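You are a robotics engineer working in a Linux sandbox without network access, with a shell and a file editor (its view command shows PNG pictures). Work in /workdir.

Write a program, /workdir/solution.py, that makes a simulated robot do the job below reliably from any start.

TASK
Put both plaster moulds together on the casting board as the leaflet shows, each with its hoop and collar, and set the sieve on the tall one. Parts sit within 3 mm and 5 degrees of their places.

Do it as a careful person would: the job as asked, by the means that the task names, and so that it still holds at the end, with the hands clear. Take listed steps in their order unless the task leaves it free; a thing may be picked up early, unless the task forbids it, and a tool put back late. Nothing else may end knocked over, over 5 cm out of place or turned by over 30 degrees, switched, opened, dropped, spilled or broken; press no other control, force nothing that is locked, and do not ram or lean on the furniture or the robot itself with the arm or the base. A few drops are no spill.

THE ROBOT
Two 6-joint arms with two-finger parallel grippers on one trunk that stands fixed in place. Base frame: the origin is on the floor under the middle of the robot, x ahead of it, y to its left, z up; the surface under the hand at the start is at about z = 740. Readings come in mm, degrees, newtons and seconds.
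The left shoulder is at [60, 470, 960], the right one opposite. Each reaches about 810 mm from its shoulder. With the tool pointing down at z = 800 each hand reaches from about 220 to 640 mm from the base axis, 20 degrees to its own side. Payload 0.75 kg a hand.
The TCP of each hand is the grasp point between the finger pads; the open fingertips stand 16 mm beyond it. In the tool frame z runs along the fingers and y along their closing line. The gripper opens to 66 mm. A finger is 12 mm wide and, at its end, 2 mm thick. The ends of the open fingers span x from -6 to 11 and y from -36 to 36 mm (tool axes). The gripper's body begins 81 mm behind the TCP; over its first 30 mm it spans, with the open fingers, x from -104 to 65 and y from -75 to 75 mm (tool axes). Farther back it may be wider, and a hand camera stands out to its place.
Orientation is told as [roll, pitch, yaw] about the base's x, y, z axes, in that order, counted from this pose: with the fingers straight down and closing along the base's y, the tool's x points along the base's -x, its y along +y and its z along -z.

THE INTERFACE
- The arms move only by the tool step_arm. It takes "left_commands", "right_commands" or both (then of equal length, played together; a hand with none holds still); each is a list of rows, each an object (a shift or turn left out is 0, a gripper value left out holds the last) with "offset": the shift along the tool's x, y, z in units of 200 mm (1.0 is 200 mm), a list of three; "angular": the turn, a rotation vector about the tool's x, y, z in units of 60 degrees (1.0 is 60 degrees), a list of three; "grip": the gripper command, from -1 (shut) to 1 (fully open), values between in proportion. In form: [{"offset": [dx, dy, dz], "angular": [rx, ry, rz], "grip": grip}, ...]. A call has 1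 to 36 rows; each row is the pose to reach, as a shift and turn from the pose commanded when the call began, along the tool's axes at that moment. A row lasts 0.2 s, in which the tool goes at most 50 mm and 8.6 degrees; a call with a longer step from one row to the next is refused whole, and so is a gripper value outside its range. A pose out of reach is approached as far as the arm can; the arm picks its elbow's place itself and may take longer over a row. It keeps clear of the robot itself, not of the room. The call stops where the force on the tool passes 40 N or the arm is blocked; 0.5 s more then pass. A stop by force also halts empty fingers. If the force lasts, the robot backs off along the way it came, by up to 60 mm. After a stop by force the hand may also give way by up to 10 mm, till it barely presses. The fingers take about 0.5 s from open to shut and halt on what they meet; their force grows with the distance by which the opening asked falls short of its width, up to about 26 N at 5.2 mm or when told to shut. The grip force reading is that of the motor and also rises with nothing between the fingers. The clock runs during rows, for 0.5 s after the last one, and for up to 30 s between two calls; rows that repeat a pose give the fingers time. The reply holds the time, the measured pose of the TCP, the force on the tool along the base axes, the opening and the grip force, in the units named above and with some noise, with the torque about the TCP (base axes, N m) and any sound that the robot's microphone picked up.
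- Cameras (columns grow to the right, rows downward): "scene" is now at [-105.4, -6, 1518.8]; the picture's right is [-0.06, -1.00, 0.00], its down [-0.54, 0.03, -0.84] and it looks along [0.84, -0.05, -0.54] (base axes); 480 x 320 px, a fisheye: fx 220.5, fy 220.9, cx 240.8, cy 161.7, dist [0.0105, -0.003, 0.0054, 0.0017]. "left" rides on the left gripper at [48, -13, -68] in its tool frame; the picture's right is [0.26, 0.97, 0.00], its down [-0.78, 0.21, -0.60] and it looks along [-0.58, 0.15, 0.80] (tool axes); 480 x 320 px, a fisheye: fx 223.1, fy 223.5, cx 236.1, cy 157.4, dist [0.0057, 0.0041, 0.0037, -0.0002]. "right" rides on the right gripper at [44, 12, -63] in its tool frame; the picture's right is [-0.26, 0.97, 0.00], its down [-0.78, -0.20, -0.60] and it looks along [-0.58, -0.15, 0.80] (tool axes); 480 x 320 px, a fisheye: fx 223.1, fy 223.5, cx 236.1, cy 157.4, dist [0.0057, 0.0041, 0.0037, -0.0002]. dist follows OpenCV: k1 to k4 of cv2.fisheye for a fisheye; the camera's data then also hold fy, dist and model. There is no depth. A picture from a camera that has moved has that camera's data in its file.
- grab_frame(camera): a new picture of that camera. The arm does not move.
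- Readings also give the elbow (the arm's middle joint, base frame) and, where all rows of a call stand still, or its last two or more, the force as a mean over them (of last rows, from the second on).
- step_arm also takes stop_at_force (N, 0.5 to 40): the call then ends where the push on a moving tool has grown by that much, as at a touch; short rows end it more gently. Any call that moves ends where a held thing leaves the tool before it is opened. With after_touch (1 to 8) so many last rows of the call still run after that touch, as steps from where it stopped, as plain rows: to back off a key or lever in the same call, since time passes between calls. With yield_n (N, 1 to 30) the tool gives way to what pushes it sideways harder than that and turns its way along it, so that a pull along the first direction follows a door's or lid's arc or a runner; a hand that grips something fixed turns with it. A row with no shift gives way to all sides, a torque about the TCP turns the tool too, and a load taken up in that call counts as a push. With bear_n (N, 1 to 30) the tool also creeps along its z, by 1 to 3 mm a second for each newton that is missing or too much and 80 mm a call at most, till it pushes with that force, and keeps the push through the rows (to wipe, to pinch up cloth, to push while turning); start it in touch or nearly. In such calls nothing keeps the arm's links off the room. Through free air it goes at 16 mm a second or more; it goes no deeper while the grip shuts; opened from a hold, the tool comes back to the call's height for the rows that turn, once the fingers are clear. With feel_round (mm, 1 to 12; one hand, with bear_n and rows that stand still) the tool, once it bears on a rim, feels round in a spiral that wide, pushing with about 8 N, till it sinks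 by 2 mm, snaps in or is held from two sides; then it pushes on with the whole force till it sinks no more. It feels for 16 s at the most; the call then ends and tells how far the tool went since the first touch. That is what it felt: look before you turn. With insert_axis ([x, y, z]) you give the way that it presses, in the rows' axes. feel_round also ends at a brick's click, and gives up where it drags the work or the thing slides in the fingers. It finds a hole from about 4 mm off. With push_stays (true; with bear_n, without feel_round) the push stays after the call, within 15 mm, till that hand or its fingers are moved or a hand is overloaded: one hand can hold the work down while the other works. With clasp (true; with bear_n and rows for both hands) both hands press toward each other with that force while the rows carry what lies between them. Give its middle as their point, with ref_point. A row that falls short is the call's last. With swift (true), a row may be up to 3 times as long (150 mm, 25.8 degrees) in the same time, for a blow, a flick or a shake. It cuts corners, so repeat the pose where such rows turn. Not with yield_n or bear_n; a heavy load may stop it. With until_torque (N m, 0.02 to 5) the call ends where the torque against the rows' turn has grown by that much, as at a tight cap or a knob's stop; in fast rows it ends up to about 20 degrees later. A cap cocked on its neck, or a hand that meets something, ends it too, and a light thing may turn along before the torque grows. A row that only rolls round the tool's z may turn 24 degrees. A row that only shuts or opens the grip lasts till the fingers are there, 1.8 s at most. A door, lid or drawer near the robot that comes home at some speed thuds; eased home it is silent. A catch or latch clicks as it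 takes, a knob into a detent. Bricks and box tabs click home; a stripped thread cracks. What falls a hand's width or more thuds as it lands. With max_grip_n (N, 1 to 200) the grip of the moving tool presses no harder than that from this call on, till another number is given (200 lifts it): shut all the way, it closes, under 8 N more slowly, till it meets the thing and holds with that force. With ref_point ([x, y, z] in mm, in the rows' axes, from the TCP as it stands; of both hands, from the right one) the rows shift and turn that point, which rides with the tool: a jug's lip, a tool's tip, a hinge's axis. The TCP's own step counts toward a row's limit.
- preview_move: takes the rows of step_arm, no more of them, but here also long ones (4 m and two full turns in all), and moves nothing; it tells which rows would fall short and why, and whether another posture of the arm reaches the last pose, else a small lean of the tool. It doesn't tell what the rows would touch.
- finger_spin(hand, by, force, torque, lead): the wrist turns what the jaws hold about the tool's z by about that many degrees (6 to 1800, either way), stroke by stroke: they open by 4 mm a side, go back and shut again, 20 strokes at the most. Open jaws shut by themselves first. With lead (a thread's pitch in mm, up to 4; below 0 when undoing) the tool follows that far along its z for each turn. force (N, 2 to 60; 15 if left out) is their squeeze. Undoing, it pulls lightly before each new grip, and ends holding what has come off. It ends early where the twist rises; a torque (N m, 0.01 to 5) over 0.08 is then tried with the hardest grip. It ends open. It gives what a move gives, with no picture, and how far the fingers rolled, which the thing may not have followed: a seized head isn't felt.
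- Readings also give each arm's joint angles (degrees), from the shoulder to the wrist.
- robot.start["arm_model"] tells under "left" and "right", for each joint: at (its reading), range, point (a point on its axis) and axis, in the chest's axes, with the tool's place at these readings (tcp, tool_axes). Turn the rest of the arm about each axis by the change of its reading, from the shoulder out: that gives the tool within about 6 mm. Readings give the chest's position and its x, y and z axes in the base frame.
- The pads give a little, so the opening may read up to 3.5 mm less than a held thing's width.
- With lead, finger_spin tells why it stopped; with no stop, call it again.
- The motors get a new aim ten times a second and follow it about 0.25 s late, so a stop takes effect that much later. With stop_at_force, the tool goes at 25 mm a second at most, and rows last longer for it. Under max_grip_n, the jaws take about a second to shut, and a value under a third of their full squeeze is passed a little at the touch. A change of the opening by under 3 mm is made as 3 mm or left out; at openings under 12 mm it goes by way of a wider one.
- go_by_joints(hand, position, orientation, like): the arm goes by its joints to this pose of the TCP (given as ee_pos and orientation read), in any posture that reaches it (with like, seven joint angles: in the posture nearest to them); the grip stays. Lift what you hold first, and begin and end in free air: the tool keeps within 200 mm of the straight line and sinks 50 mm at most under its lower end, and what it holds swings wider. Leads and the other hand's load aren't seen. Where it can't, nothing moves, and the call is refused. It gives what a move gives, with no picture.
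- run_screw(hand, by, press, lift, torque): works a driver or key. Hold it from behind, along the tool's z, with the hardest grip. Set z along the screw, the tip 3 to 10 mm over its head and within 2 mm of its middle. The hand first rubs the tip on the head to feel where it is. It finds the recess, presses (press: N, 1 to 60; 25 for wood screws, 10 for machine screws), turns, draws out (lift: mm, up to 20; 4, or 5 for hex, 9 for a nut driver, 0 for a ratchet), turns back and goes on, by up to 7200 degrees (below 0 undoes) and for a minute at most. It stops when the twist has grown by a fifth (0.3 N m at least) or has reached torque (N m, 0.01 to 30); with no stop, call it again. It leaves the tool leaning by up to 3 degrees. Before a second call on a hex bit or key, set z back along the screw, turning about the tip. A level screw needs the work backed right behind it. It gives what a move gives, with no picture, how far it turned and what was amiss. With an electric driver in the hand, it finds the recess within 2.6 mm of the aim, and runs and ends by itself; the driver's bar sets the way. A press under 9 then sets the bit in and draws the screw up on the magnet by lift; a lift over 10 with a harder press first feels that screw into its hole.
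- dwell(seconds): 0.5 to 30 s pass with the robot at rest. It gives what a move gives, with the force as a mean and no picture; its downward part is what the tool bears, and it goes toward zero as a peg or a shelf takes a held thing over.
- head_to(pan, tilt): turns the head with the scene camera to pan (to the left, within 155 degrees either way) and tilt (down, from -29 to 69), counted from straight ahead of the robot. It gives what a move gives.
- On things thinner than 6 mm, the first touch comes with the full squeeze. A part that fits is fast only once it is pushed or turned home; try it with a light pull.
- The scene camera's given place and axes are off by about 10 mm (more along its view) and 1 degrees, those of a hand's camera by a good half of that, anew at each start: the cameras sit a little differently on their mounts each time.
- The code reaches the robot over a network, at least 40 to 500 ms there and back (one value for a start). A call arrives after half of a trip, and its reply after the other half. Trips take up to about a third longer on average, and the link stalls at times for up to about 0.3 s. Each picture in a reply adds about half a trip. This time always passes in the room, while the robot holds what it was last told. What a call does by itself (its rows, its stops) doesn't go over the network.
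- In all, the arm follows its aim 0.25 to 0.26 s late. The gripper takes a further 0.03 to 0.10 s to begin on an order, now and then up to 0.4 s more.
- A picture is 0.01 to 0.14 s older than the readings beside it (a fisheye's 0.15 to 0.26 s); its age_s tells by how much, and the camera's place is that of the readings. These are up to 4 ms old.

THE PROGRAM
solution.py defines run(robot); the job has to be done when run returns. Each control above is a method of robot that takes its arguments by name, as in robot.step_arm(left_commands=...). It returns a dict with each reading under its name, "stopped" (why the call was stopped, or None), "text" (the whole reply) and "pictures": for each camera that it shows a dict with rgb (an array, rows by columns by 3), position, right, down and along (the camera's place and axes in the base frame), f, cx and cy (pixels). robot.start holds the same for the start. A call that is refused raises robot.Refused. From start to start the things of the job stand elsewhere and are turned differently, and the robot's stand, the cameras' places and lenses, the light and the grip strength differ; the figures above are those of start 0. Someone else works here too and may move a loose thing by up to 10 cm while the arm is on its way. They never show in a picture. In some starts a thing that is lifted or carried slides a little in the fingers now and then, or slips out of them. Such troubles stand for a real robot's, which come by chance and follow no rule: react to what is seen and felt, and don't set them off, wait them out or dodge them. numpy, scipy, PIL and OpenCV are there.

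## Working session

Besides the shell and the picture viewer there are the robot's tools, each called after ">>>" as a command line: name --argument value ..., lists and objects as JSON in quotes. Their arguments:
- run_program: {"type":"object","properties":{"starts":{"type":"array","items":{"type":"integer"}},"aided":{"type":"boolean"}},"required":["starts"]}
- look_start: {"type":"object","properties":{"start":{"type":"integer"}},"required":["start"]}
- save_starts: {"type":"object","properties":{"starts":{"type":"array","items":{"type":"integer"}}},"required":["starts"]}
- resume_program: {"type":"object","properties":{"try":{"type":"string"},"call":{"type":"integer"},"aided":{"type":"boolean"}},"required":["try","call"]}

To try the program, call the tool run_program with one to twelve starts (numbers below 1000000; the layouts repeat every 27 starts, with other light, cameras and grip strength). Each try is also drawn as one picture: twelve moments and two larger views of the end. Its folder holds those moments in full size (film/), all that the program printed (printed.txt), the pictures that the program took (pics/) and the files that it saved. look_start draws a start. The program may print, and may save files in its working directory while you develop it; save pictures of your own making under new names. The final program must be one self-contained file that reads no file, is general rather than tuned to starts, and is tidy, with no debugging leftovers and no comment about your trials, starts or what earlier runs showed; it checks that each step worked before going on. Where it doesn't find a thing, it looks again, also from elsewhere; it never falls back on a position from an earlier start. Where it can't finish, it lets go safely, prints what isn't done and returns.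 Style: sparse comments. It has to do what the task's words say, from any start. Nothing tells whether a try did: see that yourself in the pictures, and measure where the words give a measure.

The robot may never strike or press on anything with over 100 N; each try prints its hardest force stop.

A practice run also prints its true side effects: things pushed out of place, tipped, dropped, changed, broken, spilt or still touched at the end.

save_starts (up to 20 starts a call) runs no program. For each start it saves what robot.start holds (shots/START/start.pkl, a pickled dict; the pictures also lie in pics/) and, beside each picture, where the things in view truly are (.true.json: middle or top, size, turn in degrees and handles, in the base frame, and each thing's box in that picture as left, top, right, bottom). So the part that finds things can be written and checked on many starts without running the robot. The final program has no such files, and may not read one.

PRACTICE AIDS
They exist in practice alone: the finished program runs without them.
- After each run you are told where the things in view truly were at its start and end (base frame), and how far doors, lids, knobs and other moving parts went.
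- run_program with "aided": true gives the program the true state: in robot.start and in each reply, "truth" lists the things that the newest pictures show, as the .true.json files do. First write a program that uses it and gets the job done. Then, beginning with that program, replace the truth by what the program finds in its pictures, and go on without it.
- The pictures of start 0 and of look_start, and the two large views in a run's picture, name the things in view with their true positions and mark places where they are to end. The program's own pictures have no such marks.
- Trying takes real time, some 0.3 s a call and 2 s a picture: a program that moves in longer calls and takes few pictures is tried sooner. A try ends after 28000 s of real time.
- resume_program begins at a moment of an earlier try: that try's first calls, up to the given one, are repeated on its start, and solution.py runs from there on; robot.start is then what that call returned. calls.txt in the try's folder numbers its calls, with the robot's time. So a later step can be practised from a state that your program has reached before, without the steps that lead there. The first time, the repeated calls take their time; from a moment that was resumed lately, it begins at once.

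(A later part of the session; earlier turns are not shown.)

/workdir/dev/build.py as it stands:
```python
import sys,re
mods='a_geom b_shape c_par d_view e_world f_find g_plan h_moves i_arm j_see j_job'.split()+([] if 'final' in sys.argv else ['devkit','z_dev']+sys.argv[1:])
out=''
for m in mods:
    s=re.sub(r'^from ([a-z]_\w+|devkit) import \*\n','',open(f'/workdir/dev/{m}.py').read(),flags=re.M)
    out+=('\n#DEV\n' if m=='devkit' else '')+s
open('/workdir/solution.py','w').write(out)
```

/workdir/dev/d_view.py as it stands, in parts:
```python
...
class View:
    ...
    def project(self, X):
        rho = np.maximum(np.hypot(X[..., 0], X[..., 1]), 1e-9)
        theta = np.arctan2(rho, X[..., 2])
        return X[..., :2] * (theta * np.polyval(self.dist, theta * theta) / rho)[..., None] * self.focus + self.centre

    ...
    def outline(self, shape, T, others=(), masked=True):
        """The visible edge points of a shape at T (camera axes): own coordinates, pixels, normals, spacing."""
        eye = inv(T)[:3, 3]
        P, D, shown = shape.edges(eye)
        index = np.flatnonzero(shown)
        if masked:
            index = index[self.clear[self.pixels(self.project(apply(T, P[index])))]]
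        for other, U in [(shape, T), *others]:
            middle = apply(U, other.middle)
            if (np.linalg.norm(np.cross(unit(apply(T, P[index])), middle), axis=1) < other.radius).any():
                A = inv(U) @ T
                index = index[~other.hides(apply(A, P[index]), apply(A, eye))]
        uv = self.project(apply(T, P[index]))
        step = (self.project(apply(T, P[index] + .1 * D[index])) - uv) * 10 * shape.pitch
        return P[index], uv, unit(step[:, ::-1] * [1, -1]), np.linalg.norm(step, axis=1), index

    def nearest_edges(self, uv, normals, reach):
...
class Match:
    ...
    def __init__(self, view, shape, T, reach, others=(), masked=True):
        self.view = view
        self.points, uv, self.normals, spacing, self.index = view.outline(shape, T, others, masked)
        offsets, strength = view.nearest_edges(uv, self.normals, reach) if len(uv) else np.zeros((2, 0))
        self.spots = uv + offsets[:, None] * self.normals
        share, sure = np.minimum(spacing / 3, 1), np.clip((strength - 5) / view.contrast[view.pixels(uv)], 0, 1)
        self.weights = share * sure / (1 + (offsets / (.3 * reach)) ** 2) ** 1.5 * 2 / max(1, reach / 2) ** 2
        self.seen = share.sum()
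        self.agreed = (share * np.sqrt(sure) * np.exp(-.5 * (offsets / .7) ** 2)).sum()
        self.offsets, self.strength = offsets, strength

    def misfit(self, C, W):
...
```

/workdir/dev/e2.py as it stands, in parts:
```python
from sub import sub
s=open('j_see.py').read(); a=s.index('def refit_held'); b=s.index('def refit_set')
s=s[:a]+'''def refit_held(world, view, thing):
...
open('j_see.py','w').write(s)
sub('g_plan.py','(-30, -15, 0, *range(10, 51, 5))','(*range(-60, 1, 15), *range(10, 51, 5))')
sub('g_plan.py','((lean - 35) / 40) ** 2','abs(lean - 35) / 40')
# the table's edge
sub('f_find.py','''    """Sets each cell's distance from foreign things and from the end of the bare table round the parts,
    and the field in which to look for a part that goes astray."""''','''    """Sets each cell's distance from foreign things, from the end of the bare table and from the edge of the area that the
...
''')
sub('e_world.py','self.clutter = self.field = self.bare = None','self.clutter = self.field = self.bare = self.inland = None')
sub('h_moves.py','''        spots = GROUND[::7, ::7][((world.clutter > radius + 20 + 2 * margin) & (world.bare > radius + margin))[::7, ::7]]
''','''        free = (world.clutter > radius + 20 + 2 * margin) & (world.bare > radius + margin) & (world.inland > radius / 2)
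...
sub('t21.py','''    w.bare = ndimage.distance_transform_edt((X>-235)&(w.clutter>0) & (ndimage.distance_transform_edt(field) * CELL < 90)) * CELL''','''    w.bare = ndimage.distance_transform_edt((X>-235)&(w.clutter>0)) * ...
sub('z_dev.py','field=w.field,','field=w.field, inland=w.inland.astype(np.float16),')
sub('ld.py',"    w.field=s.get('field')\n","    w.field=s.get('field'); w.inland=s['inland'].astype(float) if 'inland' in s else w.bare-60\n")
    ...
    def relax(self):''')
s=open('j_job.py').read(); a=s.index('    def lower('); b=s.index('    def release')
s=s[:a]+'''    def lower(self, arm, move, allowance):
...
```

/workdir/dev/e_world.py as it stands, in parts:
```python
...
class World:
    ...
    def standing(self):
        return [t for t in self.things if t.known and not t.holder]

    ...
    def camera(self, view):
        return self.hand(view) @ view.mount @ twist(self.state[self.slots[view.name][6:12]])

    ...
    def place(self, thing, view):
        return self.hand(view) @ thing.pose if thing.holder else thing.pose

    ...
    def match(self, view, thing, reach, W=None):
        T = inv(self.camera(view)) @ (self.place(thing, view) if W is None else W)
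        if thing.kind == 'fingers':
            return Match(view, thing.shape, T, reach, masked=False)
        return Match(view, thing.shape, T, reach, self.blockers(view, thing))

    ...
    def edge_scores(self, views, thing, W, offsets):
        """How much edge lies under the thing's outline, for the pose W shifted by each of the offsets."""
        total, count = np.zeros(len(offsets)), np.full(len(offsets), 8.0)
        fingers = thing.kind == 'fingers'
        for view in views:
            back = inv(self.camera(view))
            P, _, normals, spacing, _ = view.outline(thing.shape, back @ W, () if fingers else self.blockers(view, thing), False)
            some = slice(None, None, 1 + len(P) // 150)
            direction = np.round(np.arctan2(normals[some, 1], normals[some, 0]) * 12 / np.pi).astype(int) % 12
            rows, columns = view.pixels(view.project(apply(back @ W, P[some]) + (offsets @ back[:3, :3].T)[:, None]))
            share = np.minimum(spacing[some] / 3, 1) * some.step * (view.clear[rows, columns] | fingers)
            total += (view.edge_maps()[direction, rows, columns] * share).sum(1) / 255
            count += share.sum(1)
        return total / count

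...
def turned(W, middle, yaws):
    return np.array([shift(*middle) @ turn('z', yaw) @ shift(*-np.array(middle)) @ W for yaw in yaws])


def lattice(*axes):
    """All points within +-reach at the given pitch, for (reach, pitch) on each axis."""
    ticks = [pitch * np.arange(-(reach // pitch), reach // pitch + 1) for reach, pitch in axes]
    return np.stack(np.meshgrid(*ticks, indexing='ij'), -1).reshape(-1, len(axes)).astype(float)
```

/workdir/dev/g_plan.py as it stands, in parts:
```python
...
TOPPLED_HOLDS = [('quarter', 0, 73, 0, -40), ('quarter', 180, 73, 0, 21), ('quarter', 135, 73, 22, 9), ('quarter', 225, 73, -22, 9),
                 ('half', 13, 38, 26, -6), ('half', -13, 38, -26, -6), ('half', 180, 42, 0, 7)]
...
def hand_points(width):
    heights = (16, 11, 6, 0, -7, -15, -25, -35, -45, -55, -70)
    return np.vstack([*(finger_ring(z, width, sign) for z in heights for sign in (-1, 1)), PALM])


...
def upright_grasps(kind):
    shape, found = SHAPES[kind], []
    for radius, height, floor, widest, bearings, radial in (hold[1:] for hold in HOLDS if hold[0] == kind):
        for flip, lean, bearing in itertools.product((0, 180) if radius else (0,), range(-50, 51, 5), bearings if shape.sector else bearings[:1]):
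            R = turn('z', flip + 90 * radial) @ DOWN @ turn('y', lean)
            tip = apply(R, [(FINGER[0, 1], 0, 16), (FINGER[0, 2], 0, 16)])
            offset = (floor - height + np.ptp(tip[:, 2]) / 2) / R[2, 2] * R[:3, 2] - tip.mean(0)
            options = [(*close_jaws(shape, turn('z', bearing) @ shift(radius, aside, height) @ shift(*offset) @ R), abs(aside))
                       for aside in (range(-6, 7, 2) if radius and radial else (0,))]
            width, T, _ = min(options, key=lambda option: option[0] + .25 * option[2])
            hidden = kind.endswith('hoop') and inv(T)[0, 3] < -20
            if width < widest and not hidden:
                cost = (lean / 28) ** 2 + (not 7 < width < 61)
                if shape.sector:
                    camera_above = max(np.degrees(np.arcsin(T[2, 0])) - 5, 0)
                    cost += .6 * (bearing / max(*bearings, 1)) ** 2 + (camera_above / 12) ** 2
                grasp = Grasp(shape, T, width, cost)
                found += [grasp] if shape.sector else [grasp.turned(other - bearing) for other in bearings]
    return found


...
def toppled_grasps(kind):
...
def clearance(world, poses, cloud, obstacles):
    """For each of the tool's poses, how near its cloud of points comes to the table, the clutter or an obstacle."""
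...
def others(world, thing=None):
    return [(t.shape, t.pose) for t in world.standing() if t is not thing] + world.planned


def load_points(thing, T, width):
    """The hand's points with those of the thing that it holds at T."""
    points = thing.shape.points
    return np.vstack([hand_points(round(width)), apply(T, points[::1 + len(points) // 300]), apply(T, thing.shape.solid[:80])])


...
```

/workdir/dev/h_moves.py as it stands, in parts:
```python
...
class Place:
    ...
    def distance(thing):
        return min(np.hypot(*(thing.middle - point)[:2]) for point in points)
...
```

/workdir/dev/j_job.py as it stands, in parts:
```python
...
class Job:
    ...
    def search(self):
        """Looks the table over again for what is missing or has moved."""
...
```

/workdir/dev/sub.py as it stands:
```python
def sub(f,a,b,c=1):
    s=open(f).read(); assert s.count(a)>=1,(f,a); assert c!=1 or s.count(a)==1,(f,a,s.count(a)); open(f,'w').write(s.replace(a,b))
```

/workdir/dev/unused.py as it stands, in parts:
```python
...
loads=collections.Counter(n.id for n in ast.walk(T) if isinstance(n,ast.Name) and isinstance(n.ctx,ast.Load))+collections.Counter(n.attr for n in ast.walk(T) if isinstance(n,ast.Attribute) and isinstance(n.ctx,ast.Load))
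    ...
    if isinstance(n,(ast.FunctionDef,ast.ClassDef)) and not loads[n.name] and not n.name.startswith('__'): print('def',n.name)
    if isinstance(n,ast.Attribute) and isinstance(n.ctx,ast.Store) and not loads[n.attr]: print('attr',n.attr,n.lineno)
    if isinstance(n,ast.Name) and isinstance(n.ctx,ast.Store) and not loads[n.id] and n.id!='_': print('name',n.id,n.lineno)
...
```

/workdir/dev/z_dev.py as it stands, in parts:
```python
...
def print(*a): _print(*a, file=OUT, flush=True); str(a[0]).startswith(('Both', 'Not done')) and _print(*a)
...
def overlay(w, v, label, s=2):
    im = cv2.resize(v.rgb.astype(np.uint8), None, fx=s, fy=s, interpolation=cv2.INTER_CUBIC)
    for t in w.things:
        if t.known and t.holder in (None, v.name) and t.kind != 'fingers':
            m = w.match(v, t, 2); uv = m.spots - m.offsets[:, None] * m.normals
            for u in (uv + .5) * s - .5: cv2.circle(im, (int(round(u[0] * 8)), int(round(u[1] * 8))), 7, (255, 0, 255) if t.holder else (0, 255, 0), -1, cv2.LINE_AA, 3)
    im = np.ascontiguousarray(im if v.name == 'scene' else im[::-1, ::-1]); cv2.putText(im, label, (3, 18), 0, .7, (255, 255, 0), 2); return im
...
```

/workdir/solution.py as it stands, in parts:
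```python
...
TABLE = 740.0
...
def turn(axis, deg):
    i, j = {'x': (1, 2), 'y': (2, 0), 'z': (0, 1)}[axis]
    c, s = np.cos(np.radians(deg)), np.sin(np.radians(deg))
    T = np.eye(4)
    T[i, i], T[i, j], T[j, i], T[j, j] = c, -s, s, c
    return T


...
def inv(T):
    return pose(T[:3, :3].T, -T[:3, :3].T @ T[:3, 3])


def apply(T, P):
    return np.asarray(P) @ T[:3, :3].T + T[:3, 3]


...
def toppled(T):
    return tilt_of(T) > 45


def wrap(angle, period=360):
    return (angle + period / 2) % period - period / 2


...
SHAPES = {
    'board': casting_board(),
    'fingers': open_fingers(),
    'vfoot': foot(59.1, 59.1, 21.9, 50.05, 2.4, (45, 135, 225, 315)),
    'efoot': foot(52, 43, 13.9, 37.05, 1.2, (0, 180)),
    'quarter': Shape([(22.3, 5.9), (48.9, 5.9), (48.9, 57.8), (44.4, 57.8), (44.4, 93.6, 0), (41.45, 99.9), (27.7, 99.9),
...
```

```bash
cd /workdir/dev; export OMP_NUM_THREADS=1
python3 - <<'E'
from sub import sub
sub('d_view.py', "self.points, uv, self.normals, spacing, self.index = view.outline", "self.points, uv, self.normals, spacing = view.outline")
sub('d_view.py', "        self.offsets, self.strength = offsets, strength\n", "")
sub('d_view.py', "np.linalg.norm(step, axis=1), index\n", "np.linalg.norm(step, axis=1)\n")
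sub('e_world.py', "P, _, normals, spacing, _ = view.outline", "P, _, normals, spacing = view.outline")
sub('z_dev.py', "m = w.match(v, t, 2); uv = m.spots - m.offsets[:, None] * m.normals", "uv = v.project(apply(inv(w.camera(v)) @ w.place(t, v), w.match(v, t, 2).points))")
sub('unused.py', "isinstance(n.ctx,ast.Store) and not loads[n.attr]", "isinstance(n.ctx,ast.Store) and not any(isinstance(m,ast.Attribute) and m.attr==n.attr and isinstance(m.ctx,ast.Load) for m in ast.walk(T))")
E
grep -n "outline(" [a-j]_*.py; python3 build.py final; python3 unused.py; for n in $(python3 unused.py | grep long | grep -oE "\(([0-9]+)" | tr -d '('); do sed -n ${n}p ../solution.py; done
```

```text
d_view.py:58:    def outline(self, shape, T, others=(), masked=True):
d_view.py:93:        self.points, uv, self.normals, spacing = view.outline(shape, T, others, masked)
e_world.py:193:            P, _, normals, spacing = view.outline(thing.shape, back @ W, () if fingers else self.blockers(view, thing), False)
def run
long [(441, 148), (744, 141), (899, 146), (920, 153), (1300, 147), (1542, 142), (1560, 147), (1765, 142)]
        return self in self.world.parts and not self.holder and (toppled(self.pose) or apply(self.pose, self.shape.points)[:, 2].min() < TABLE + 10)
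    return inside and solid[:, 2].min() > TABLE - 4 and all(t.shape.distance(apply(inv(t.pose), solid)).min() > -4 for t in world.standing())
        for flip, lean, bearing in itertools.product((0, 180) if radius else (0,), range(-50, 51, 5), bearings if shape.sector else bearings[:1]):
    for (_, roll, *tips), flip, lean in itertools.product([h for h in TOPPLED_HOLDS if h[0] == kind], (0, 180), (*range(-60, 1, 15), *range(10, 51, 5))):
        if cost < 4 and all(abs(wrap(bearing - other)) > 45 for other in chosen) and clearance(world, [T], hand_points(66), others(world))[0] > 20:
    turns = [turn('y', swing) for swing in {*swings, *np.negative(swings)}] + [turn(axis, angle) for axis in 'xz' for angle in (-8, -4, 4, 8)]
    starts = (world.search([view], thing, [W], lattice((12, 1.5), (12, 1.5), (0, 1))) for W in turned(thing.pose, thing.middle, range(-21, 22, 7)))
                if strain(self.world.joints_for(arm.side, U)) < 8 and clearance(self.world, [U], hand_points(66), others(self.world))[0] > 14:
```

```bash
cd /workdir/dev; export OMP_NUM_THREADS=1
python3 - <<'E'
from sub import sub
sub('e_world.py', """        return self in self.world.parts and not self.holder and (toppled(self.pose) or apply(self.pose, self.shape.points)[:, 2].min() < TABLE + 10)
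""", """        if self not in self.world.parts or self.holder:
            return False
        return toppled(self.pose) or apply(self.pose, self.shape.points)[:, 2].min() < TABLE + 10
""")
sub('f_find.py', """    return inside and solid[:, 2].min() > TABLE - 4 and all(t.shape.distance(apply(inv(t.pose), solid)).min() > -4 for t in world.standing())
""", """    gaps = (t.shape.distance(apply(inv(t.pose), solid)).min() for t in world.standing())
    return inside and solid[:, 2].min() > TABLE - 4 and all(gap > -4 for gap in gaps)
""")
sub('g_plan.py', """        for flip, lean, bearing in itertools.product((0, 180) if radius else (0,), range(-50, 51, 5), bearings if shape.sector else bearings[:1]):
""", """        flips = (0, 180) if radius else (0,)
        for flip, lean, bearing in itertools.product(flips, range(-50, 51, 5), bearings if shape.sector else bearings[:1]):
""")
sub('g_plan.py', """    shape, found = SHAPES[kind], []
    for (_, roll, *tips), flip, lean in itertools.product([h for h in TOPPLED_HOLDS if h[0] == kind], (0, 180), (*range(-60, 1, 15), *range(10, 51, 5))):
""", """    shape, holds, found = SHAPES[kind], [hold[1:] for hold in TOPPLED_HOLDS if hold[0] == kind], []
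    for (roll, *tips), flip, lean in itertools.product(holds, (0, 180), (*range(-60, 1, 15), *range(10, 51, 5))):
""")
sub('h_moves.py', """        if cost < 4 and all(abs(wrap(bearing - other)) > 45 for other in chosen) and clearance(world, [T], hand_points(66), others(world))[0] > 20:
""", """        if cost < 4 and all(abs(wrap(bearing - other)) > 45 for other in chosen) and open_room(world, T) > 20:
""")
sub('g_plan.py', """def load_points(thing, T, width):""", """def open_room(world, T):
    return clearance(world, [T], hand_points(66), others(world))[0]


def load_points(thing, T, width):""")
sub('j_job.py', "clearance(self.world, [U], hand_points(66), others(self.world))[0] > 14", "open_room(self.world, U) > 14")
sub('j_see.py', """    turns = [turn('y', swing) for swing in {*swings, *np.negative(swings)}] + [turn(axis, angle) for axis in 'xz' for angle in (-8, -4, 4, 8)]
""", """    turns = [turn('y', swing) for swing in {*swings, *np.negative(swings)}]
    turns += [turn(axis, angle) for axis in 'xz' for angle in (-8, -4, 4, 8)]
""")
sub('j_see.py', """    starts = (world.search([view], thing, [W], lattice((12, 1.5), (12, 1.5), (0, 1))) for W in turned(thing.pose, thing.middle, range(-21, 22, 7)))
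""", """    offsets = lattice((12, 1.5), (12, 1.5), (0, 1))
    starts = (world.search([view], thing, [W], offsets) for W in turned(thing.pose, thing.middle, range(-21, 22, 7)))
""")
E
python3 build.py final; python3 unused.py
python3 - <<'E'
import importlib.util
s=importlib.util.spec_from_file_location('s','/workdir/solution.py'); m=importlib.util.module_from_spec(s); s.loader.exec_module(m)
print([(k,len(m.upright_grasps(k)),len(m.toppled_grasps(k))) for k in ('quarter','half','sieve')])
s=importlib.util.spec_from_file_location('o','/workdir/keep/solution_029.py'); m=importlib.util.module_from_spec(s); s.loader.exec_module(m)
print([(k,len(m.upright_grasps(k)),len(m.toppled_grasps(k))) for k in ('quarter','half','sieve')])
E
cp ../solution.py ../keep/solution_031_final.py; python3 build.py
```

```text
def run
long []
[('quarter', 324, 102), ('half', 300, 62), ('sieve', 504, 0)]
[('quarter', 324, 102), ('half', 300, 62), ('sieve', 504, 0)]
```

>>> run_program --starts '[227,250,254,255,257,259,260,261,264,266,268,269]'

```text
start 227: the program ran to its end; ended at 1756 s after 872 calls; force stops 0; side effects: none; picture: runs/031_start227/film.png
truly, at the start (base frame, mm): vase mould foot middle [598.0, 266.0, 756.0], turned -39.0 degrees; vase mould quarter middle [453.0, 447.0, 790.0], turned -109.0 degrees; vase mould quarter middle [362.0, 444.0, 790.0], turned 136.0 degrees; vase mould quarter middle [426.0, 122.0, 790.0], turned -106.0 degrees; vase mould quarter middle [320.0, 164.0, 790.0], turned 105.0 degrees; red hoop middle [718.0, 493.0, 748.0], turned -122.0 degrees; vase mould collar middle [419.0, 259.0, 755.0], turned 73.0 degrees; yellow slip sieve middle [459.0, -424.0, 757.0], turned 180.0 degrees; egg cup mould foot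 middle [533.0, -263.0, 756.0], turned -45.0 degrees; egg cup mould half middle [371.0, 11.0, 770.0], turned -12.0 degrees; egg cup mould half middle [647.0, -127.0, 770.0], turned 39.0 degrees; blue hoop middle [703.0, -420.0, 748.0], turned 35.0 degrees; egg cup mould collar middle [345.0, -328.0, 752.0], turned -114.0 degrees
truly, at the end (base frame, mm): vase mould foot middle [526.0, 70.0, 772.0], turned -90.0 degrees; vase mould quarter middle [526.0, 40.0, 822.0], turned 1.0 degrees; vase mould quarter middle [496.0, 69.0, 822.0], turned -89.0 degrees; vase mould quarter middle [525.0, 100.0, 822.0], turned 180.0 degrees; red hoop middle [525.0, 69.0, 838.0], turned 90.0 degrees; vase mould collar middle [525.0, 70.0, 880.0], turned -4.0 degrees; yellow slip sieve middle [525.0, 70.0, 906.0], turned 105.0 degrees; egg cup mould foot middle [524.0, -81.0, 772.0], turned -90.0 degrees; egg cup mould half middle [543.0, -82.0, 802.0], turned 90.0 degrees; egg cup mould half middle [506.0, -82.0, 802.0], turned -90.0 degrees; blue hoop middle [525.0, -82.0, 810.0], turned 90.0 degrees; egg cup mould collar middle [526.0, -81.0, 837.0], turned 153.0 degrees
Both moulds are together, with the sieve on the tall one.

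start 250: the program ran to its end; ended at 1609 s after 927 calls; force stops 0; side effects: none; picture: runs/031_start250/film.png
truly, at the start (base frame, mm): vase mould foot middle [548.0, 275.0, 756.0], turned -105.0 degrees; vase mould quarter middle [287.0, 212.0, 790.0], turned 66.0 degrees; vase mould quarter middle [311.0, 325.0, 790.0], turned -105.0 degrees; vase mould quarter middle [390.0, 481.0, 790.0], turned 29.0 degrees; vase mould quarter middle [589.0, 45.0, 790.0], turned 64.0 degrees; red hoop middle [574.0, 493.0, 748.0], turned 84.0 degrees; vase mould collar middle [393.0, 197.0, 755.0], turned -5.0 degrees; yellow slip sieve middle [301.0, -323.0, 757.0], turned -123.0 degrees; egg cup mould foot middle [516.0, -261.0, 756.0], turned -125.0 degrees; egg cup mould half middle [351.0, -21.0, 770.0], turned 105.0 degrees; egg cup mould half middle [316.0, -115.0, 770.0], turned 10.0 degrees; blue hoop middle [498.0, -527.0, 748.0], turned -41.0 degrees; egg cup mould collar middle [320.0, -200.0, 752.0], turned -19.0 degrees
truly, at the end (base frame, mm): vase mould foot middle [475.0, 71.0, 772.0], turned -90.0 degrees; vase mould quarter middle [506.0, 71.0, 822.0], turned 90.0 degrees; vase mould quarter middle [445.0, 70.0, 822.0], turned -90.0 degrees; vase mould quarter middle [475.0, 100.0, 822.0], turned 180.0 degrees; vase mould quarter middle [475.0, 41.0, 822.0], turned 0.0 degrees; red hoop middle [476.0, 71.0, 838.0], turned -90.0 degrees; vase mould collar middle [475.0, 70.0, 880.0], turned -6.0 degrees; yellow slip sieve middle [475.0, 69.0, 906.0], turned 179.0 degrees; egg cup mould foot middle [475.0, -80.0, 772.0], turned -91.0 degrees; egg cup mould half middle [458.0, -79.0, 802.0], turned -90.0 degrees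; blue hoop middle [477.0, -79.0, 810.0], turned -87.0 degrees; egg cup mould collar middle [476.0, -80.0, 837.0], turned 27.0 degrees
Both moulds are together, with the sieve on the tall one.

start 254: the program ran to its end; ended at 1663 s after 897 calls; force stops 0; side effects: none; picture: runs/031_start254/film.png
truly, at the start (base frame, mm): vase mould foot middle [598.0, 266.0, 756.0], turned -39.0 degrees; vase mould quarter middle [453.0, 447.0, 790.0], turned -109.0 degrees; vase mould quarter middle [362.0, 444.0, 790.0], turned 136.0 degrees; vase mould quarter middle [426.0, 123.0, 790.0], turned -106.0 degrees; vase mould quarter middle [320.0, 164.0, 790.0], turned 105.0 degrees; red hoop middle [717.0, 493.0, 748.0], turned -122.0 degrees; vase mould collar middle [419.0, 259.0, 755.0], turned 73.0 degrees; yellow slip sieve middle [459.0, -424.0, 757.0], turned 180.0 degrees; egg cup mould foot middle [533.0, -262.0, 756.0], turned -45.0 degrees; egg cup mould half middle [371.0, 11.0, 770.0], turned -12.0 degrees; egg cup mould half middle [647.0, -127.0, 770.0], turned 39.0 degrees; blue hoop middle [703.0, -420.0, 748.0], turned 35.0 degrees; egg cup mould collar middle [345.0, -328.0, 752.0], turned -114.0 degrees
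truly, at the end (base frame, mm): vase mould foot middle [526.0, 70.0, 772.0], turned -90.0 degrees; vase mould quarter middle [526.0, 40.0, 822.0], turned 0.0 degrees; vase mould quarter middle [496.0, 70.0, 822.0], turned -90.0 degrees; vase mould quarter middle [525.0, 99.0, 822.0], turned 180.0 degrees; red hoop middle [526.0, 69.0, 838.0], turned 89.0 degrees; vase mould collar middle [525.0, 71.0, 880.0], turned 132.0 degrees; yellow slip sieve middle [526.0, 71.0, 906.0], turned 168.0 degrees; egg cup mould foot middle [524.0, -80.0, 772.0], turned -90.0 degrees; egg cup mould half middle [544.0, -81.0, 802.0], turned 89.0 degrees; egg cup mould half middle [507.0, -81.0, 802.0], turned -90.0 degrees; blue hoop middle [526.0, -81.0, 810.0], turned 90.0 degrees; egg cup mould collar middle [526.0, -81.0, 837.0], turned 156.0 degrees
Both moulds are together, with the sieve on the tall one.

start 255: the program ran to its end; ended at 1729 s after 855 calls; force stops 0; side effects: none; picture: runs/031_start255/film.png
truly, at the start (base frame, mm): vase mould foot middle [542.0, 344.0, 756.0], turned -74.0 degrees; vase mould quarter middle [364.0, 392.0, 790.0], turned -78.0 degrees; vase mould quarter middle [393.0, 550.0, 790.0], turned -65.0 degrees; vase mould quarter middle [332.0, 272.0, 790.0], turned -84.0 degrees; vase mould quarter middle [285.0, 511.0, 790.0], turned 110.0 degrees; vase mould collar middle [341.0, 163.0, 755.0], turned 75.0 degrees; yellow slip sieve middle [494.0, -363.0, 757.0], turned -15.0 degrees; egg cup mould foot middle [444.0, -178.0, 756.0], turned -88.0 degrees; egg cup mould half middle [314.0, -17.0, 770.0], turned -4.0 degrees; egg cup mould half middle [325.0, -100.0, 770.0], turned 20.0 degrees; blue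 hoop middle [571.0, -232.0, 748.0], turned -177.0 degrees; egg cup mould collar middle [605.0, 162.0, 752.0], turned -3.0 degrees
truly, at the end (base frame, mm): vase mould foot middle [475.0, 170.0, 772.0], turned -90.0 degrees; vase mould quarter middle [445.0, 170.0, 822.0], turned -90.0 degrees; vase mould quarter middle [476.0, 140.0, 822.0], turned 0.0 degrees; vase mould quarter middle [506.0, 170.0, 822.0], turned 90.0 degrees; vase mould quarter middle [475.0, 199.0, 822.0], turned 180.0 degrees; red hoop middle [476.0, 170.0, 838.0], turned 90.0 degrees; vase mould collar middle [474.0, 170.0, 880.0], turned 72.0 degrees; yellow slip sieve middle [473.0, 170.0, 906.0], turned 165.0 degrees; egg cup mould foot middle [475.0, 21.0, 772.0], turned -90.0 degrees; egg cup mould half middle [457.0, 21.0, 802.0], turned -91.0 degrees; blue hoop middle [474.0, 21.0, 810.0], turned -90.0 degrees; egg cup mould collar middle [475.0, 21.0, 837.0], turned -165.0 degrees
Both moulds are together, with the sieve on the tall one.

start 257: the program ran to its end; ended at 1658 s after 879 calls; force stops 0; side effects: none; picture: runs/031_start257/film.png
truly, at the start (base frame, mm): vase mould foot middle [640.0, 331.0, 756.0], turned 8.0 degrees; vase mould quarter middle [474.0, 519.0, 790.0], turned -175.0 degrees; vase mould quarter middle [463.0, 446.0, 790.0], turned -39.0 degrees; vase mould quarter middle [419.0, 29.0, 790.0], turned 90.0 degrees; vase mould quarter middle [459.0, 176.0, 790.0], turned -154.0 degrees; red hoop middle [690.0, 535.0, 748.0], turned 5.0 degrees; vase mould collar middle [428.0, 307.0, 755.0], turned -51.0 degrees; yellow slip sieve middle [413.0, -321.0, 757.0], turned 56.0 degrees; egg cup mould foot middle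 [654.0, -184.0, 756.0], turned -95.0 degrees; egg cup mould half middle [413.0, -83.0, 770.0], turned 42.0 degrees; egg cup mould half middle [554.0, -340.0, 770.0], turned -72.0 degrees; blue hoop middle [678.0, -415.0, 748.0], turned -167.0 degrees; egg cup mould collar middle [520.0, -196.0, 752.0], turned 15.0 degrees
truly, at the end (base frame, mm): vase mould foot middle [576.0, 119.0, 772.0], turned 0.0 degrees; vase mould quarter middle [574.0, 150.0, 822.0], turned 180.0 degrees; vase mould quarter middle [577.0, 89.0, 822.0], turned 1.0 degrees; vase mould quarter middle [545.0, 119.0, 822.0], turned -89.0 degrees; red hoop middle [575.0, 119.0, 838.0], turned -91.0 degrees; vase mould collar middle [574.0, 120.0, 880.0], turned -142.0 degrees; yellow slip sieve middle [574.0, 121.0, 906.0], turned -2.0 degrees; egg cup mould foot middle [575.0, -30.0, 772.0], turned -89.0 degrees; egg cup mould half middle [593.0, -30.0, 802.0], turned 92.0 degrees; egg cup mould half middle [556.0, -31.0, 802.0], turned -88.0 degrees; blue hoop middle [575.0, -31.0, 810.0], turned -89.0 degrees; egg cup mould collar middle [574.0, -30.0, 837.0], turned 45.0 degrees
Both moulds are together, with the sieve on the tall one.

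start 259: the program ran to its end; ended at 1413 s after 806 calls; force stops 0; side effects: none; picture: runs/031_start259/film.png
truly, at the start (base frame, mm): vase mould foot middle [606.0, 356.0, 756.0], turned 163.0 degrees; vase mould quarter middle [315.0, 424.0, 790.0], turned -60.0 degrees; vase mould quarter middle [299.0, 195.0, 790.0], turned 70.0 degrees; vase mould quarter middle [300.0, 328.0, 790.0], turned 114.0 degrees; vase mould quarter middle [337.0, 70.0, 790.0], turned -146.0 degrees; red hoop middle [601.0, 534.0, 748.0], turned -68.0 degrees; vase mould collar middle [409.0, 254.0, 755.0], turned 132.0 degrees; yellow slip sieve middle [344.0, -354.0, 757.0], turned 16.0 degrees; egg cup mould foot middle [575.0, -191.0, 756.0], turned 121.0 degrees; egg cup mould half middle [325.0, -102.0, 770.0], turned -129.0 degrees; egg cup mould half middle [442.0, -300.0, 770.0], turned 6.0 degrees; blue hoop middle [592.0, -369.0, 748.0], turned 44.0 degrees; egg cup mould collar middle [397.0, -226.0, 752.0], turned 170.0 degrees
truly, at the end (base frame, mm): vase mould foot middle [476.0, 120.0, 772.0], turned 180.0 degrees; vase mould quarter middle [445.0, 119.0, 822.0], turned -90.0 degrees; vase mould quarter middle [506.0, 119.0, 822.0], turned 90.0 degrees; vase mould quarter middle [475.0, 149.0, 822.0], turned 180.0 degrees; vase mould quarter middle [476.0, 90.0, 822.0], turned 0.0 degrees; red hoop middle [476.0, 118.0, 838.0], turned -90.0 degrees; vase mould collar middle [475.0, 120.0, 880.0], turned 119.0 degrees; yellow slip sieve middle [474.0, 120.0, 906.0], turned -149.0 degrees; egg cup mould foot middle [474.0, -30.0, 772.0], turned 90.0 degrees; egg cup mould half middle [456.0, -31.0, 802.0], turned -90.0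 degrees; egg cup mould half middle [492.0, -31.0, 802.0], turned 90.0 degrees; blue hoop middle [474.0, -32.0, 810.0], turned 89.0 degrees; egg cup mould collar middle [474.0, -30.0, 837.0], turned -120.0 degrees
Both moulds are together, with the sieve on the tall one.

start 260: the program ran to its end; ended at 1649 s after 982 calls; force stops 0; side effects: none; picture: runs/031_start260/film.png
truly, at the start (base frame, mm): vase mould foot middle [671.0, 205.0, 756.0], turned -91.0 degrees; vase mould quarter middle [505.0, 328.0, 790.0], turned 138.0 degrees; vase mould quarter middle [394.0, 302.0, 790.0], turned 113.0 degrees; vase mould quarter middle [408.0, -36.0, 790.0], turned 10.0 degrees; vase mould quarter middle [376.0, 108.0, 790.0], turned 132.0 degrees; red hoop middle [737.0, 408.0, 748.0], turned -60.0 degrees; vase mould collar middle [539.0, 178.0, 755.0], turned 3.0 degrees; yellow slip sieve middle [540.0, -517.0, 757.0], turned -35.0 degrees; egg cup mould foot middle [678.0, -294.0, 756.0], turned -9.0 degrees; egg cup mould half middle [454.0, -367.0, 770.0], turned -152.0 degrees; egg cup mould half middle [541.0, -419.0, 770.0], turned 83.0 degrees; blue hoop middle [715.0, -433.0, 748.0], turned 1.0 degrees; egg cup mould collar middle [453.0, -266.0, 752.0], turned -112.0 degrees
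truly, at the end (base frame, mm): vase mould foot middle [574.0, 21.0, 772.0], turned -90.0 degrees; vase mould quarter middle [544.0, 20.0, 822.0], turned -89.0 degrees; vase mould quarter middle [605.0, 21.0, 822.0], turned 90.0 degrees; vase mould quarter middle [574.0, 50.0, 822.0], turned 179.0 degrees; red hoop middle [574.0, 21.0, 838.0], turned -90.0 degrees; vase mould collar middle [574.0, 21.0, 880.0], turned 31.0 degrees; yellow slip sieve middle [573.0, 21.0, 906.0], turned 12.0 degrees; egg cup mould foot middle [576.0, -130.0, 772.0], turned 90.0 degrees; egg cup mould half middle [558.0, -131.0, 802.0], turned -90.0 degrees; egg cup mould half middle [594.0, -131.0, 802.0], turned 91.0 degrees; blue hoop middle [576.0, -131.0, 810.0], turned 90.0 degrees; egg cup mould collar middle [575.0, -131.0, 837.0], turned -36.0 degrees
Both moulds are together, with the sieve on the tall one.

start 261: the program ran to its end; ended at 1419 s after 788 calls; force stops 0; side effects: none; picture: runs/031_start261/film.png
truly, at the start (base frame, mm): vase mould foot middle [569.0, 287.0, 756.0], turned -90.0 degrees; vase mould quarter middle [403.0, 558.0, 790.0], turned -89.0 degrees; vase mould quarter middle [313.0, 389.0, 790.0], turned 95.0 degrees; vase mould quarter middle [352.0, 136.0, 790.0], turned 118.0 degrees; vase mould quarter middle [301.0, -71.0, 790.0], turned -39.0 degrees; red hoop middle [589.0, 499.0, 748.0], turned 60.0 degrees; vase mould collar middle [405.0, 327.0, 755.0], turned -126.0 degrees; yellow slip sieve middle [614.0, -226.0, 757.0], turned 25.0 degrees; egg cup mould foot middle [356.0, -301.0, 756.0], turned 141.0 degrees; egg cup mould half middle [616.0, 58.0, 770.0], turned -117.0 degrees; egg cup mould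 half middle [621.0, -57.0, 770.0], turned 67.0 degrees; blue hoop middle [657.0, -415.0, 748.0], turned -30.0 degrees; egg cup mould collar middle [490.0, -171.0, 752.0], turned 122.0 degrees
truly, at the end (base frame, mm): vase mould foot middle [475.0, 120.0, 772.0], turned -90.0 degrees; vase mould quarter middle [445.0, 119.0, 822.0], turned -90.0 degrees; vase mould quarter middle [475.0, 149.0, 822.0], turned -179.0 degrees; vase mould quarter middle [505.0, 120.0, 822.0], turned 90.0 degrees; vase mould quarter middle [476.0, 90.0, 822.0], turned 0.0 degrees; red hoop middle [475.0, 119.0, 838.0], turned 90.0 degrees; vase mould collar middle [475.0, 119.0, 880.0], turned -138.0 degrees; yellow slip sieve middle [475.0, 120.0, 906.0], turned 41.0 degrees; egg cup mould foot middle [475.0, -31.0, 772.0], turned 90.0 degrees; egg cup mould half middle [456.0, -31.0, 802.0], turned -90.0 degrees; egg cup mould half middle [493.0, -30.0, 802.0], turned 90.0 degrees; blue hoop middle [475.0, -31.0, 810.0], turned 88.0 degrees; egg cup mould collar middle [475.0, -30.0, 837.0], turned 138.0 degrees
Both moulds are together, with the sieve on the tall one.

start 264: the program ran to its end; ended at 2266 s after 1118 calls; force stops 0; side effects: none; picture: runs/031_start264/film.png
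truly, at the start (base frame, mm): vase mould foot middle [553.0, 274.0, 756.0], turned -74.0 degrees; vase mould quarter middle [418.0, 479.0, 790.0], turned -113.0 degrees; vase mould quarter middle [343.0, 427.0, 790.0], turned -112.0 degrees; vase mould quarter middle [377.0, -110.0, 790.0], turned -39.0 degrees; vase mould quarter middle [349.0, 158.0, 790.0], turned -158.0 degrees; red hoop middle [625.0, 504.0, 748.0], turned -35.0 degrees; vase mould collar middle [409.0, 325.0, 755.0], turned 180.0 degrees; yellow slip sieve middle [414.0, -338.0, 757.0], turned 130.0 degrees; egg cup mould foot middle [597.0, -237.0, 756.0], turned -109.0 degrees; egg cup mould half middle [367.0, -5.0, 770.0], turned -70.0 degrees; egg cup mould half middle [318.0, -289.0, 770.0], turned -141.0 degrees; blue hoop middle [563.0, -372.0, 748.0], turned -20.0 degrees; egg cup mould collar middle [419.0, -235.0, 752.0], turned 48.0 degrees
truly, at the end (base frame, mm): vase mould foot middle [525.0, 70.0, 772.0], turned -90.0 degrees; vase mould quarter middle [494.0, 70.0, 822.0], turned -88.0 degrees; vase mould quarter middle [525.0, 100.0, 822.0], turned 179.0 degrees; red hoop middle [524.0, 71.0, 838.0], turned -89.0 degrees; vase mould collar middle [523.0, 69.0, 880.0], turned 77.0 degrees; yellow slip sieve middle [524.0, 68.0, 906.0], turned 86.0 degrees; egg cup mould foot middle [524.0, -80.0, 772.0], turned -90.0 degrees; egg cup mould half middle [542.0, -79.0, 802.0], turned 90.0 degrees; egg cup mould half middle [505.0, -79.0, 802.0], turned -91.0 degrees; blue hoop middle [523.0, -79.0, 810.0], turned 90.0 degrees; egg cup mould collar middle [524.0, -80.0, 837.0], turned -3.0 degrees
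Both moulds are together, with the sieve on the tall one.

start 266: the program ran to its end; ended at 1345 s after 679 calls; force stops 0; side effects: none; picture: runs/031_start266/film.png
truly, at the start (base frame, mm): vase mould foot middle [658.0, 306.0, 756.0], turned -68.0 degrees; vase mould quarter middle [353.0, 436.0, 790.0], turned 161.0 degrees; vase mould quarter middle [350.0, 324.0, 790.0], turned -120.0 degrees; vase mould quarter middle [304.0, 215.0, 790.0], turned 81.0 degrees; vase mould quarter middle [337.0, 99.0, 790.0], turned -3.0 degrees; red hoop middle [493.0, 493.0, 748.0], turned 91.0 degrees; vase mould collar middle [480.0, 263.0, 755.0], turned -21.0 degrees; yellow slip sieve middle [357.0, -404.0, 757.0], turned 176.0 degrees; egg cup mould foot middle [597.0, -253.0, 756.0], turned -164.0 degrees; egg cup mould half middle [325.0, -190.0, 770.0], turned -178.0 degrees; egg cup mould half middle [406.0, -293.0, 770.0], turned 97.0 degrees; blue hoop middle [569.0, -402.0, 748.0], turned -89.0 degrees; egg cup mould collar middle [302.0, -81.0, 752.0], turned 5.0 degrees
truly, at the end (base frame, mm): vase mould foot middle [475.0, 70.0, 772.0], turned -90.0 degrees; vase mould quarter middle [475.0, 100.0, 822.0], turned 179.0 degrees; vase mould quarter middle [444.0, 70.0, 822.0], turned -90.0 degrees; vase mould quarter middle [475.0, 40.0, 822.0], turned 0.0 degrees; vase mould quarter middle [505.0, 70.0, 822.0], turned 90.0 degrees; red hoop middle [474.0, 71.0, 838.0], turned -90.0 degrees; vase mould collar middle [474.0, 70.0, 880.0], turned -37.0 degrees; yellow slip sieve middle [473.0, 70.0, 906.0], turned -45.0 degrees; egg cup mould foot middle [475.0, -80.0, 772.0], turned -90.0 degrees; egg cup mould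 half middle [457.0, -79.0, 802.0], turned -89.0 degrees; blue hoop middle [476.0, -79.0, 810.0], turned -90.0 degrees; egg cup mould collar middle [475.0, -80.0, 837.0], turned -10.0 degrees
Both moulds are together, with the sieve on the tall one.

start 268: the program ran to its end; ended at 1680 s after 877 calls; force stops 0; side effects: none; picture: runs/031_start268/film.png
truly, at the start (base frame, mm): vase mould foot middle [572.0, 359.0, 756.0], turned 21.0 degrees; vase mould quarter middle [454.0, 602.0, 790.0], turned 164.0 degrees; vase mould quarter middle [352.0, 314.0, 790.0], turned -29.0 degrees; vase mould quarter middle [317.0, 151.0, 790.0], turned -97.0 degrees; vase mould quarter middle [406.0, 216.0, 790.0], turned -55.0 degrees; red hoop middle [603.0, 563.0, 748.0], turned 173.0 degrees; vase mould collar middle [422.0, 455.0, 755.0], turned -63.0 degrees; yellow slip sieve middle [401.0, -118.0, 757.0], turned -16.0 degrees; egg cup mould foot middle [601.0, -152.0, 756.0], turned -176.0 degrees; egg cup mould half middle [404.0, 4.0, 770.0], turned -39.0 degrees; egg cup mould half middle [406.0, 80.0, 770.0], turned -170.0 degrees; blue hoop middle [570.0, -357.0, 748.0], turned -104.0 degrees; egg cup mould collar middle [389.0, -338.0, 752.0], turned 8.0 degrees
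truly, at the end (base frame, mm): vase mould foot middle [526.0, 170.0, 772.0], turned 0.0 degrees; vase mould quarter middle [556.0, 170.0, 822.0], turned 90.0 degrees; vase mould quarter middle [526.0, 200.0, 822.0], turned -180.0 degrees; vase mould quarter middle [496.0, 170.0, 822.0], turned -90.0 degrees; vase mould quarter middle [526.0, 140.0, 822.0], turned 0.0 degrees; red hoop middle [526.0, 169.0, 838.0], turned 89.0 degrees; vase mould collar middle [525.0, 170.0, 880.0], turned -82.0 degrees; yellow slip sieve middle [524.0, 170.0, 906.0], turned 10.0 degrees; egg cup mould foot middle [525.0, 20.0, 772.0], turned -90.0 degrees; egg cup mould half middle [506.0, 21.0, 802.0], turned -89.0 degrees; blue hoop middle [524.0, 21.0, 810.0], turned -91.0 degrees; egg cup mould collar middle [525.0, 21.0, 837.0], turned -98.0 degrees
Both moulds are together, with the sieve on the tall one.

start 269: the program ran to its end; ended at 1339 s after 798 calls; force stops 0; side effects: none; picture: runs/031_start269/film.png
truly, at the start (base frame, mm): vase mould foot middle [596.0, 221.0, 756.0], turned 7.0 degrees; vase mould quarter middle [370.0, 201.0, 790.0], turned -60.0 degrees; vase mould quarter middle [414.0, 471.0, 790.0], turned -163.0 degrees; vase mould quarter middle [423.0, 311.0, 790.0], turned 86.0 degrees; vase mould quarter middle [360.0, -71.0, 790.0], turned 104.0 degrees; red hoop middle [605.0, 456.0, 748.0], turned -66.0 degrees; vase mould collar middle [377.0, 86.0, 755.0], turned -92.0 degrees; yellow slip sieve middle [565.0, -518.0, 757.0], turned 6.0 degrees; egg cup mould foot middle [742.0, -290.0, 756.0], turned -116.0 degrees; egg cup mould half middle [444.0, -279.0, 770.0], turned -14.0 degrees; egg cup mould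 half middle [347.0, -368.0, 770.0], turned 142.0 degrees; blue hoop middle [683.0, -495.0, 748.0], turned 82.0 degrees; egg cup mould collar middle [550.0, -357.0, 752.0], turned -64.0 degrees
truly, at the end (base frame, mm): vase mould foot middle [525.0, 20.0, 772.0], turned 0.0 degrees; vase mould quarter middle [525.0, -10.0, 822.0], turned 1.0 degrees; vase mould quarter middle [494.0, 20.0, 822.0], turned -89.0 degrees; vase mould quarter middle [554.0, 21.0, 822.0], turned 90.0 degrees; vase mould quarter middle [525.0, 51.0, 822.0], turned -180.0 degrees; red hoop middle [524.0, 20.0, 838.0], turned -89.0 degrees; vase mould collar middle [524.0, 20.0, 880.0], turned -46.0 degrees; yellow slip sieve middle [524.0, 20.0, 906.0], turned 96.0 degrees; egg cup mould foot middle [525.0, -130.0, 772.0], turned -90.0 degrees; egg cup mould half middle [506.0, -129.0, 802.0], turned -90.0 degrees; blue hoop middle [524.0, -130.0, 810.0], turned 90.0 degrees; egg cup mould collar middle [525.0, -129.0, 837.0], turned -34.0 degrees
Both moulds are together, with the sieve on the tall one.
```

```bash
cd /workdir/dev; python3 summ.py 031
```

```text
== 031_start227
 |61:vfL20 |110:efR15 LOSTefoot <<the efoot is not where it was>> SEARCH[(efoot,(([465.,-276.,756.]),0))] |180:efR20 |235:haR20 |280:haR30_ |318:haR15 |368:quL25 |427:quL25 |480:quL20 |533:quL15 |583:bhR15 |628:rhL30 |671:ecR20 |720:vcL20 |775:siR5_ |814:siL20 Ibh0.6,ec0.56 Irh0.49,si0.36 <<Both moulds are together, with the sieve on the tall one.>> END 1755s real 1338
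== 031_start250
 |61:quL30c_ |101:vfL10 |143:efR10 |193:haR10 |243:haR10 |290:quL15 |338:quL10 x <<the quarter has pushed another part aside>>_ E[-7.3, 3.8, 1.6, 0.8, 0.8, 0.1] tiltNone Iqu0.0 |428:quL15 |479:quL10 |527:quL5 |576:bhR5 x |640:rhL5 |684:ecR15 |729:vcL5 |778:siR45 LOSTsieve <<the sieve is not where it was>> SEARCH[(sieve,(([317.,-389.,756.]),0))] |848:siR45 Ibh0.75,ec0.36 Irh0.58,si0.21 <<Both moulds are together, with the sieve on the tall one.>> END 1609s real 1302
== 031_start254
 |61:vfL20 |107:efR15 |151:haR20 |193:haR30_ |230:haR15 |283:quL25 |337:quL25 |383:quL20 |431:quL15 |481:bhR15 |524:rhL25_ |564:rhL15 LOSTrhoop <<the rhoop is not where it was>> SEARCH[(rhoop,(([373.,42.,747.]),0))] |635:rhL10? E[0.1, 0.0, 1.4, -1.1, -3.3, -0.7] tiltNone Irh0.59 |691:ecR20? Iec0.54 |748:vcL20 |794:siR5_ |833:siL25 Ibh0.49,ec0.43 Irh0.56,si0.6 <<Both moulds are together, with the sieve on the tall one.>> END 1663s real 1338
== 031_start255
 |61:ecL25_ |100:vfL5 |142:efR25 |193:haL15 |241:haR20 |291:quL5 |336:quL5 |386:quL0 |438:quL0 |485:bhR20 |536:rhL10 |580:ecL20 |635:vcL0 LOSTvcollar <<the vcollar is not where it was>> SEARCH[(vcollar,(([348.,247.,755.]),0))] |705:vcL5 |742:siR5_ |781:siL5 Ibh0.47,ec0.24 Irh0.5,si0.45 <<Both moulds are together, with the sieve on the tall one.>> END 1729s real 1366
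== 031_start257
 |61:vfL20 |108:efR35 |154:haR35 |199:haR35 |246:quL30 |292:quL25 |344:quL20 |397:quL15 |447:bhR20_ |485:bhR40 |531:rhL15_ |572:rhL20? Irh0.36 |623:ecR35 LOSTecollar <<the ecollar is not where it was>> SEARCH[(ecollar,(([598.,-167.,753.]),0))] |693:ecR35 |738:vcL20 |782:siR10_ |819:siL25 Ibh0.45,ec0.19 Irh0.49,si0.46 <<Both moulds are together, with the sieve on the tall one.>> END 1658s real 1354
== 031_start259
 |61:vfL10 |105:efR20 |148:haR15 |195:haR10 |237:quL10 |288:quL10 |336:quL0 |382:quL0 |439:bhR10 |483:rhL5 |527:ecR20 LOSTecollar <<the ecollar is not where it was>> SEARCH[(ecollar,(([481.,-276.,751.]),0))] |597:ecR20 |640:vcL5 |689:siR10_ |730:siL10 Ibh0.67,ec0.4 Irh0.6,si0.4 <<Both moulds are together, with the sieve on the tall one.>> END 1413s real 1167
== 031_start260
 |61:vfL35 |109:efR25_ |146:efR20 |193:haR20 |232:haR15 |279:quL5_ |321:quL45 |372:quL40 |426:quL0_ |469:quL40 |511:quL0_ |548:quL35 |596:bhR25_ E[4.3, -5.1, -0.8, -0.2, -0.1, -0.1] tiltNone |636:bhR20? Ibh0.62 |693:rhL30_ E[3.5, -8.4, 1.7, -0.0, 0.2, -0.1] tiltNone |740:rhL35 |784:ecR20 |836:vcL35 |885:siR10_ |928:siL40 Ibh0.61,ec0.59 Irh0.36,si0.47 <<Both moulds are together, with the sieve on the tall one.>> END 1648s real 1326
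== 031_start261
 |61:vfL5 |111:efR20 |157:haR35 |207:haL40_ |251:haL25 |299:quL10 |344:quL15 |398:quL5 |448:quL0 |492:bhR15 |540:rhL0 |583:ecR15 |629:vcL0 |674:siR20_ |718:siL10 Ibh0.3,ec0.38 Irh0.32,si0.36 <<Both moulds are together, with the sieve on the tall one.>> END 1419s real 1141
== 031_start264
 |61:vfL20 |105:efR15 |153:haR15 step_arm stopped in row 14 (right hand): the held thing left the tool; the comma <<the right arm was stopped (stopped in row 14 (right hand): the held thing left the tool; t>> SEARCH[(half,(([442.,-270.,772.]),89))] |229:haR65_ |272:haR5 step_arm stopped in row 22 (right hand): the held thing left the tool; the comma <<the right arm was stopped (stopped in row 22 (right hand): the held thing left the tool; t>> SEARCH[(half,(([321.,-26.,770.]),0))] |349:haR20 LOSThalf <<the half is not where it was>> SEARCH[(half,(([371.,-39.,770.]),0))] |418:haR20 step_arm stopped in row 1 (right hand): the held thing left the tool; the comman <<the right arm was stopped (stopped in row 1 (right hand): the held thing left the tool; th>> SEARCH[(half,(([369.,-35.,770.]),0))] |500:haR15 |554:haR10 |597:quL25 |653:quL30 |701:quL20 |751:quL15 |805:bhR10 |854:rhL10 |898:ecR20 |952:vcL20 |1000:siR5_ |1041:siL20? Isi0.78 Ibh0.5,ec0.34 Irh0.33,si0.45 <<Both moulds are together, with the sieve on the tall one.>> END 2266s real 1584
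== 031_start266
 |61:vfL20 |104:efR10 |151:haR10 |199:haR0 |242:quL20 |290:quL20 |342:quL10 |387:quL5 |428:bhR5 |474:rhL5 |520:ecR10 |564:vcL5 |608:siR40 Ibh0.53,ec0.21 Irh0.37,si0.53 <<Both moulds are together, with the sieve on the tall one.>> END 1345s real 1130
== 031_start268
 |61:vfL5 |109:efR35 x |168:haL25 |213:haL20 |260:quL10 |297:quL5 |348:quL0? Iqu0.0 |409:quL5? Iqu0.0 |467:bhR30 |517:rhL10 |568:ecR10 step_arm stopped in row 11 (right hand): the held thing left the tool; the comma <<the right arm was stopped (stopped in row 11 (right hand): the held thing left the tool; t>> SEARCH[(ecollar,(([402.,-303.,752.]),0))] |644:ecR10_ |693:ecL25? Iec0.35 |757:vcL5 |805:siL30 Ibh0.33,ec0.34 Irh0.8,si0.25 <<Both moulds are together, with the sieve on the tall one.>> END 1680s real 1322
== 031_start269
 |61:vfL30 |119:efR45 |177:haR20 |222:haR10 |266:quL40 |319:quL30 |374:quL25 |424:quL25 |474:bhR20_ |518:bhR0 |560:rhL20_ |602:rhL25 |646:ecR10 |688:vcL30 |731:siR40 Ibh0.29,ec0.31 Irh0.29,si0.32 <<Both moulds are together, with the sieve on the tall one.>> END 1339s real 1123
```

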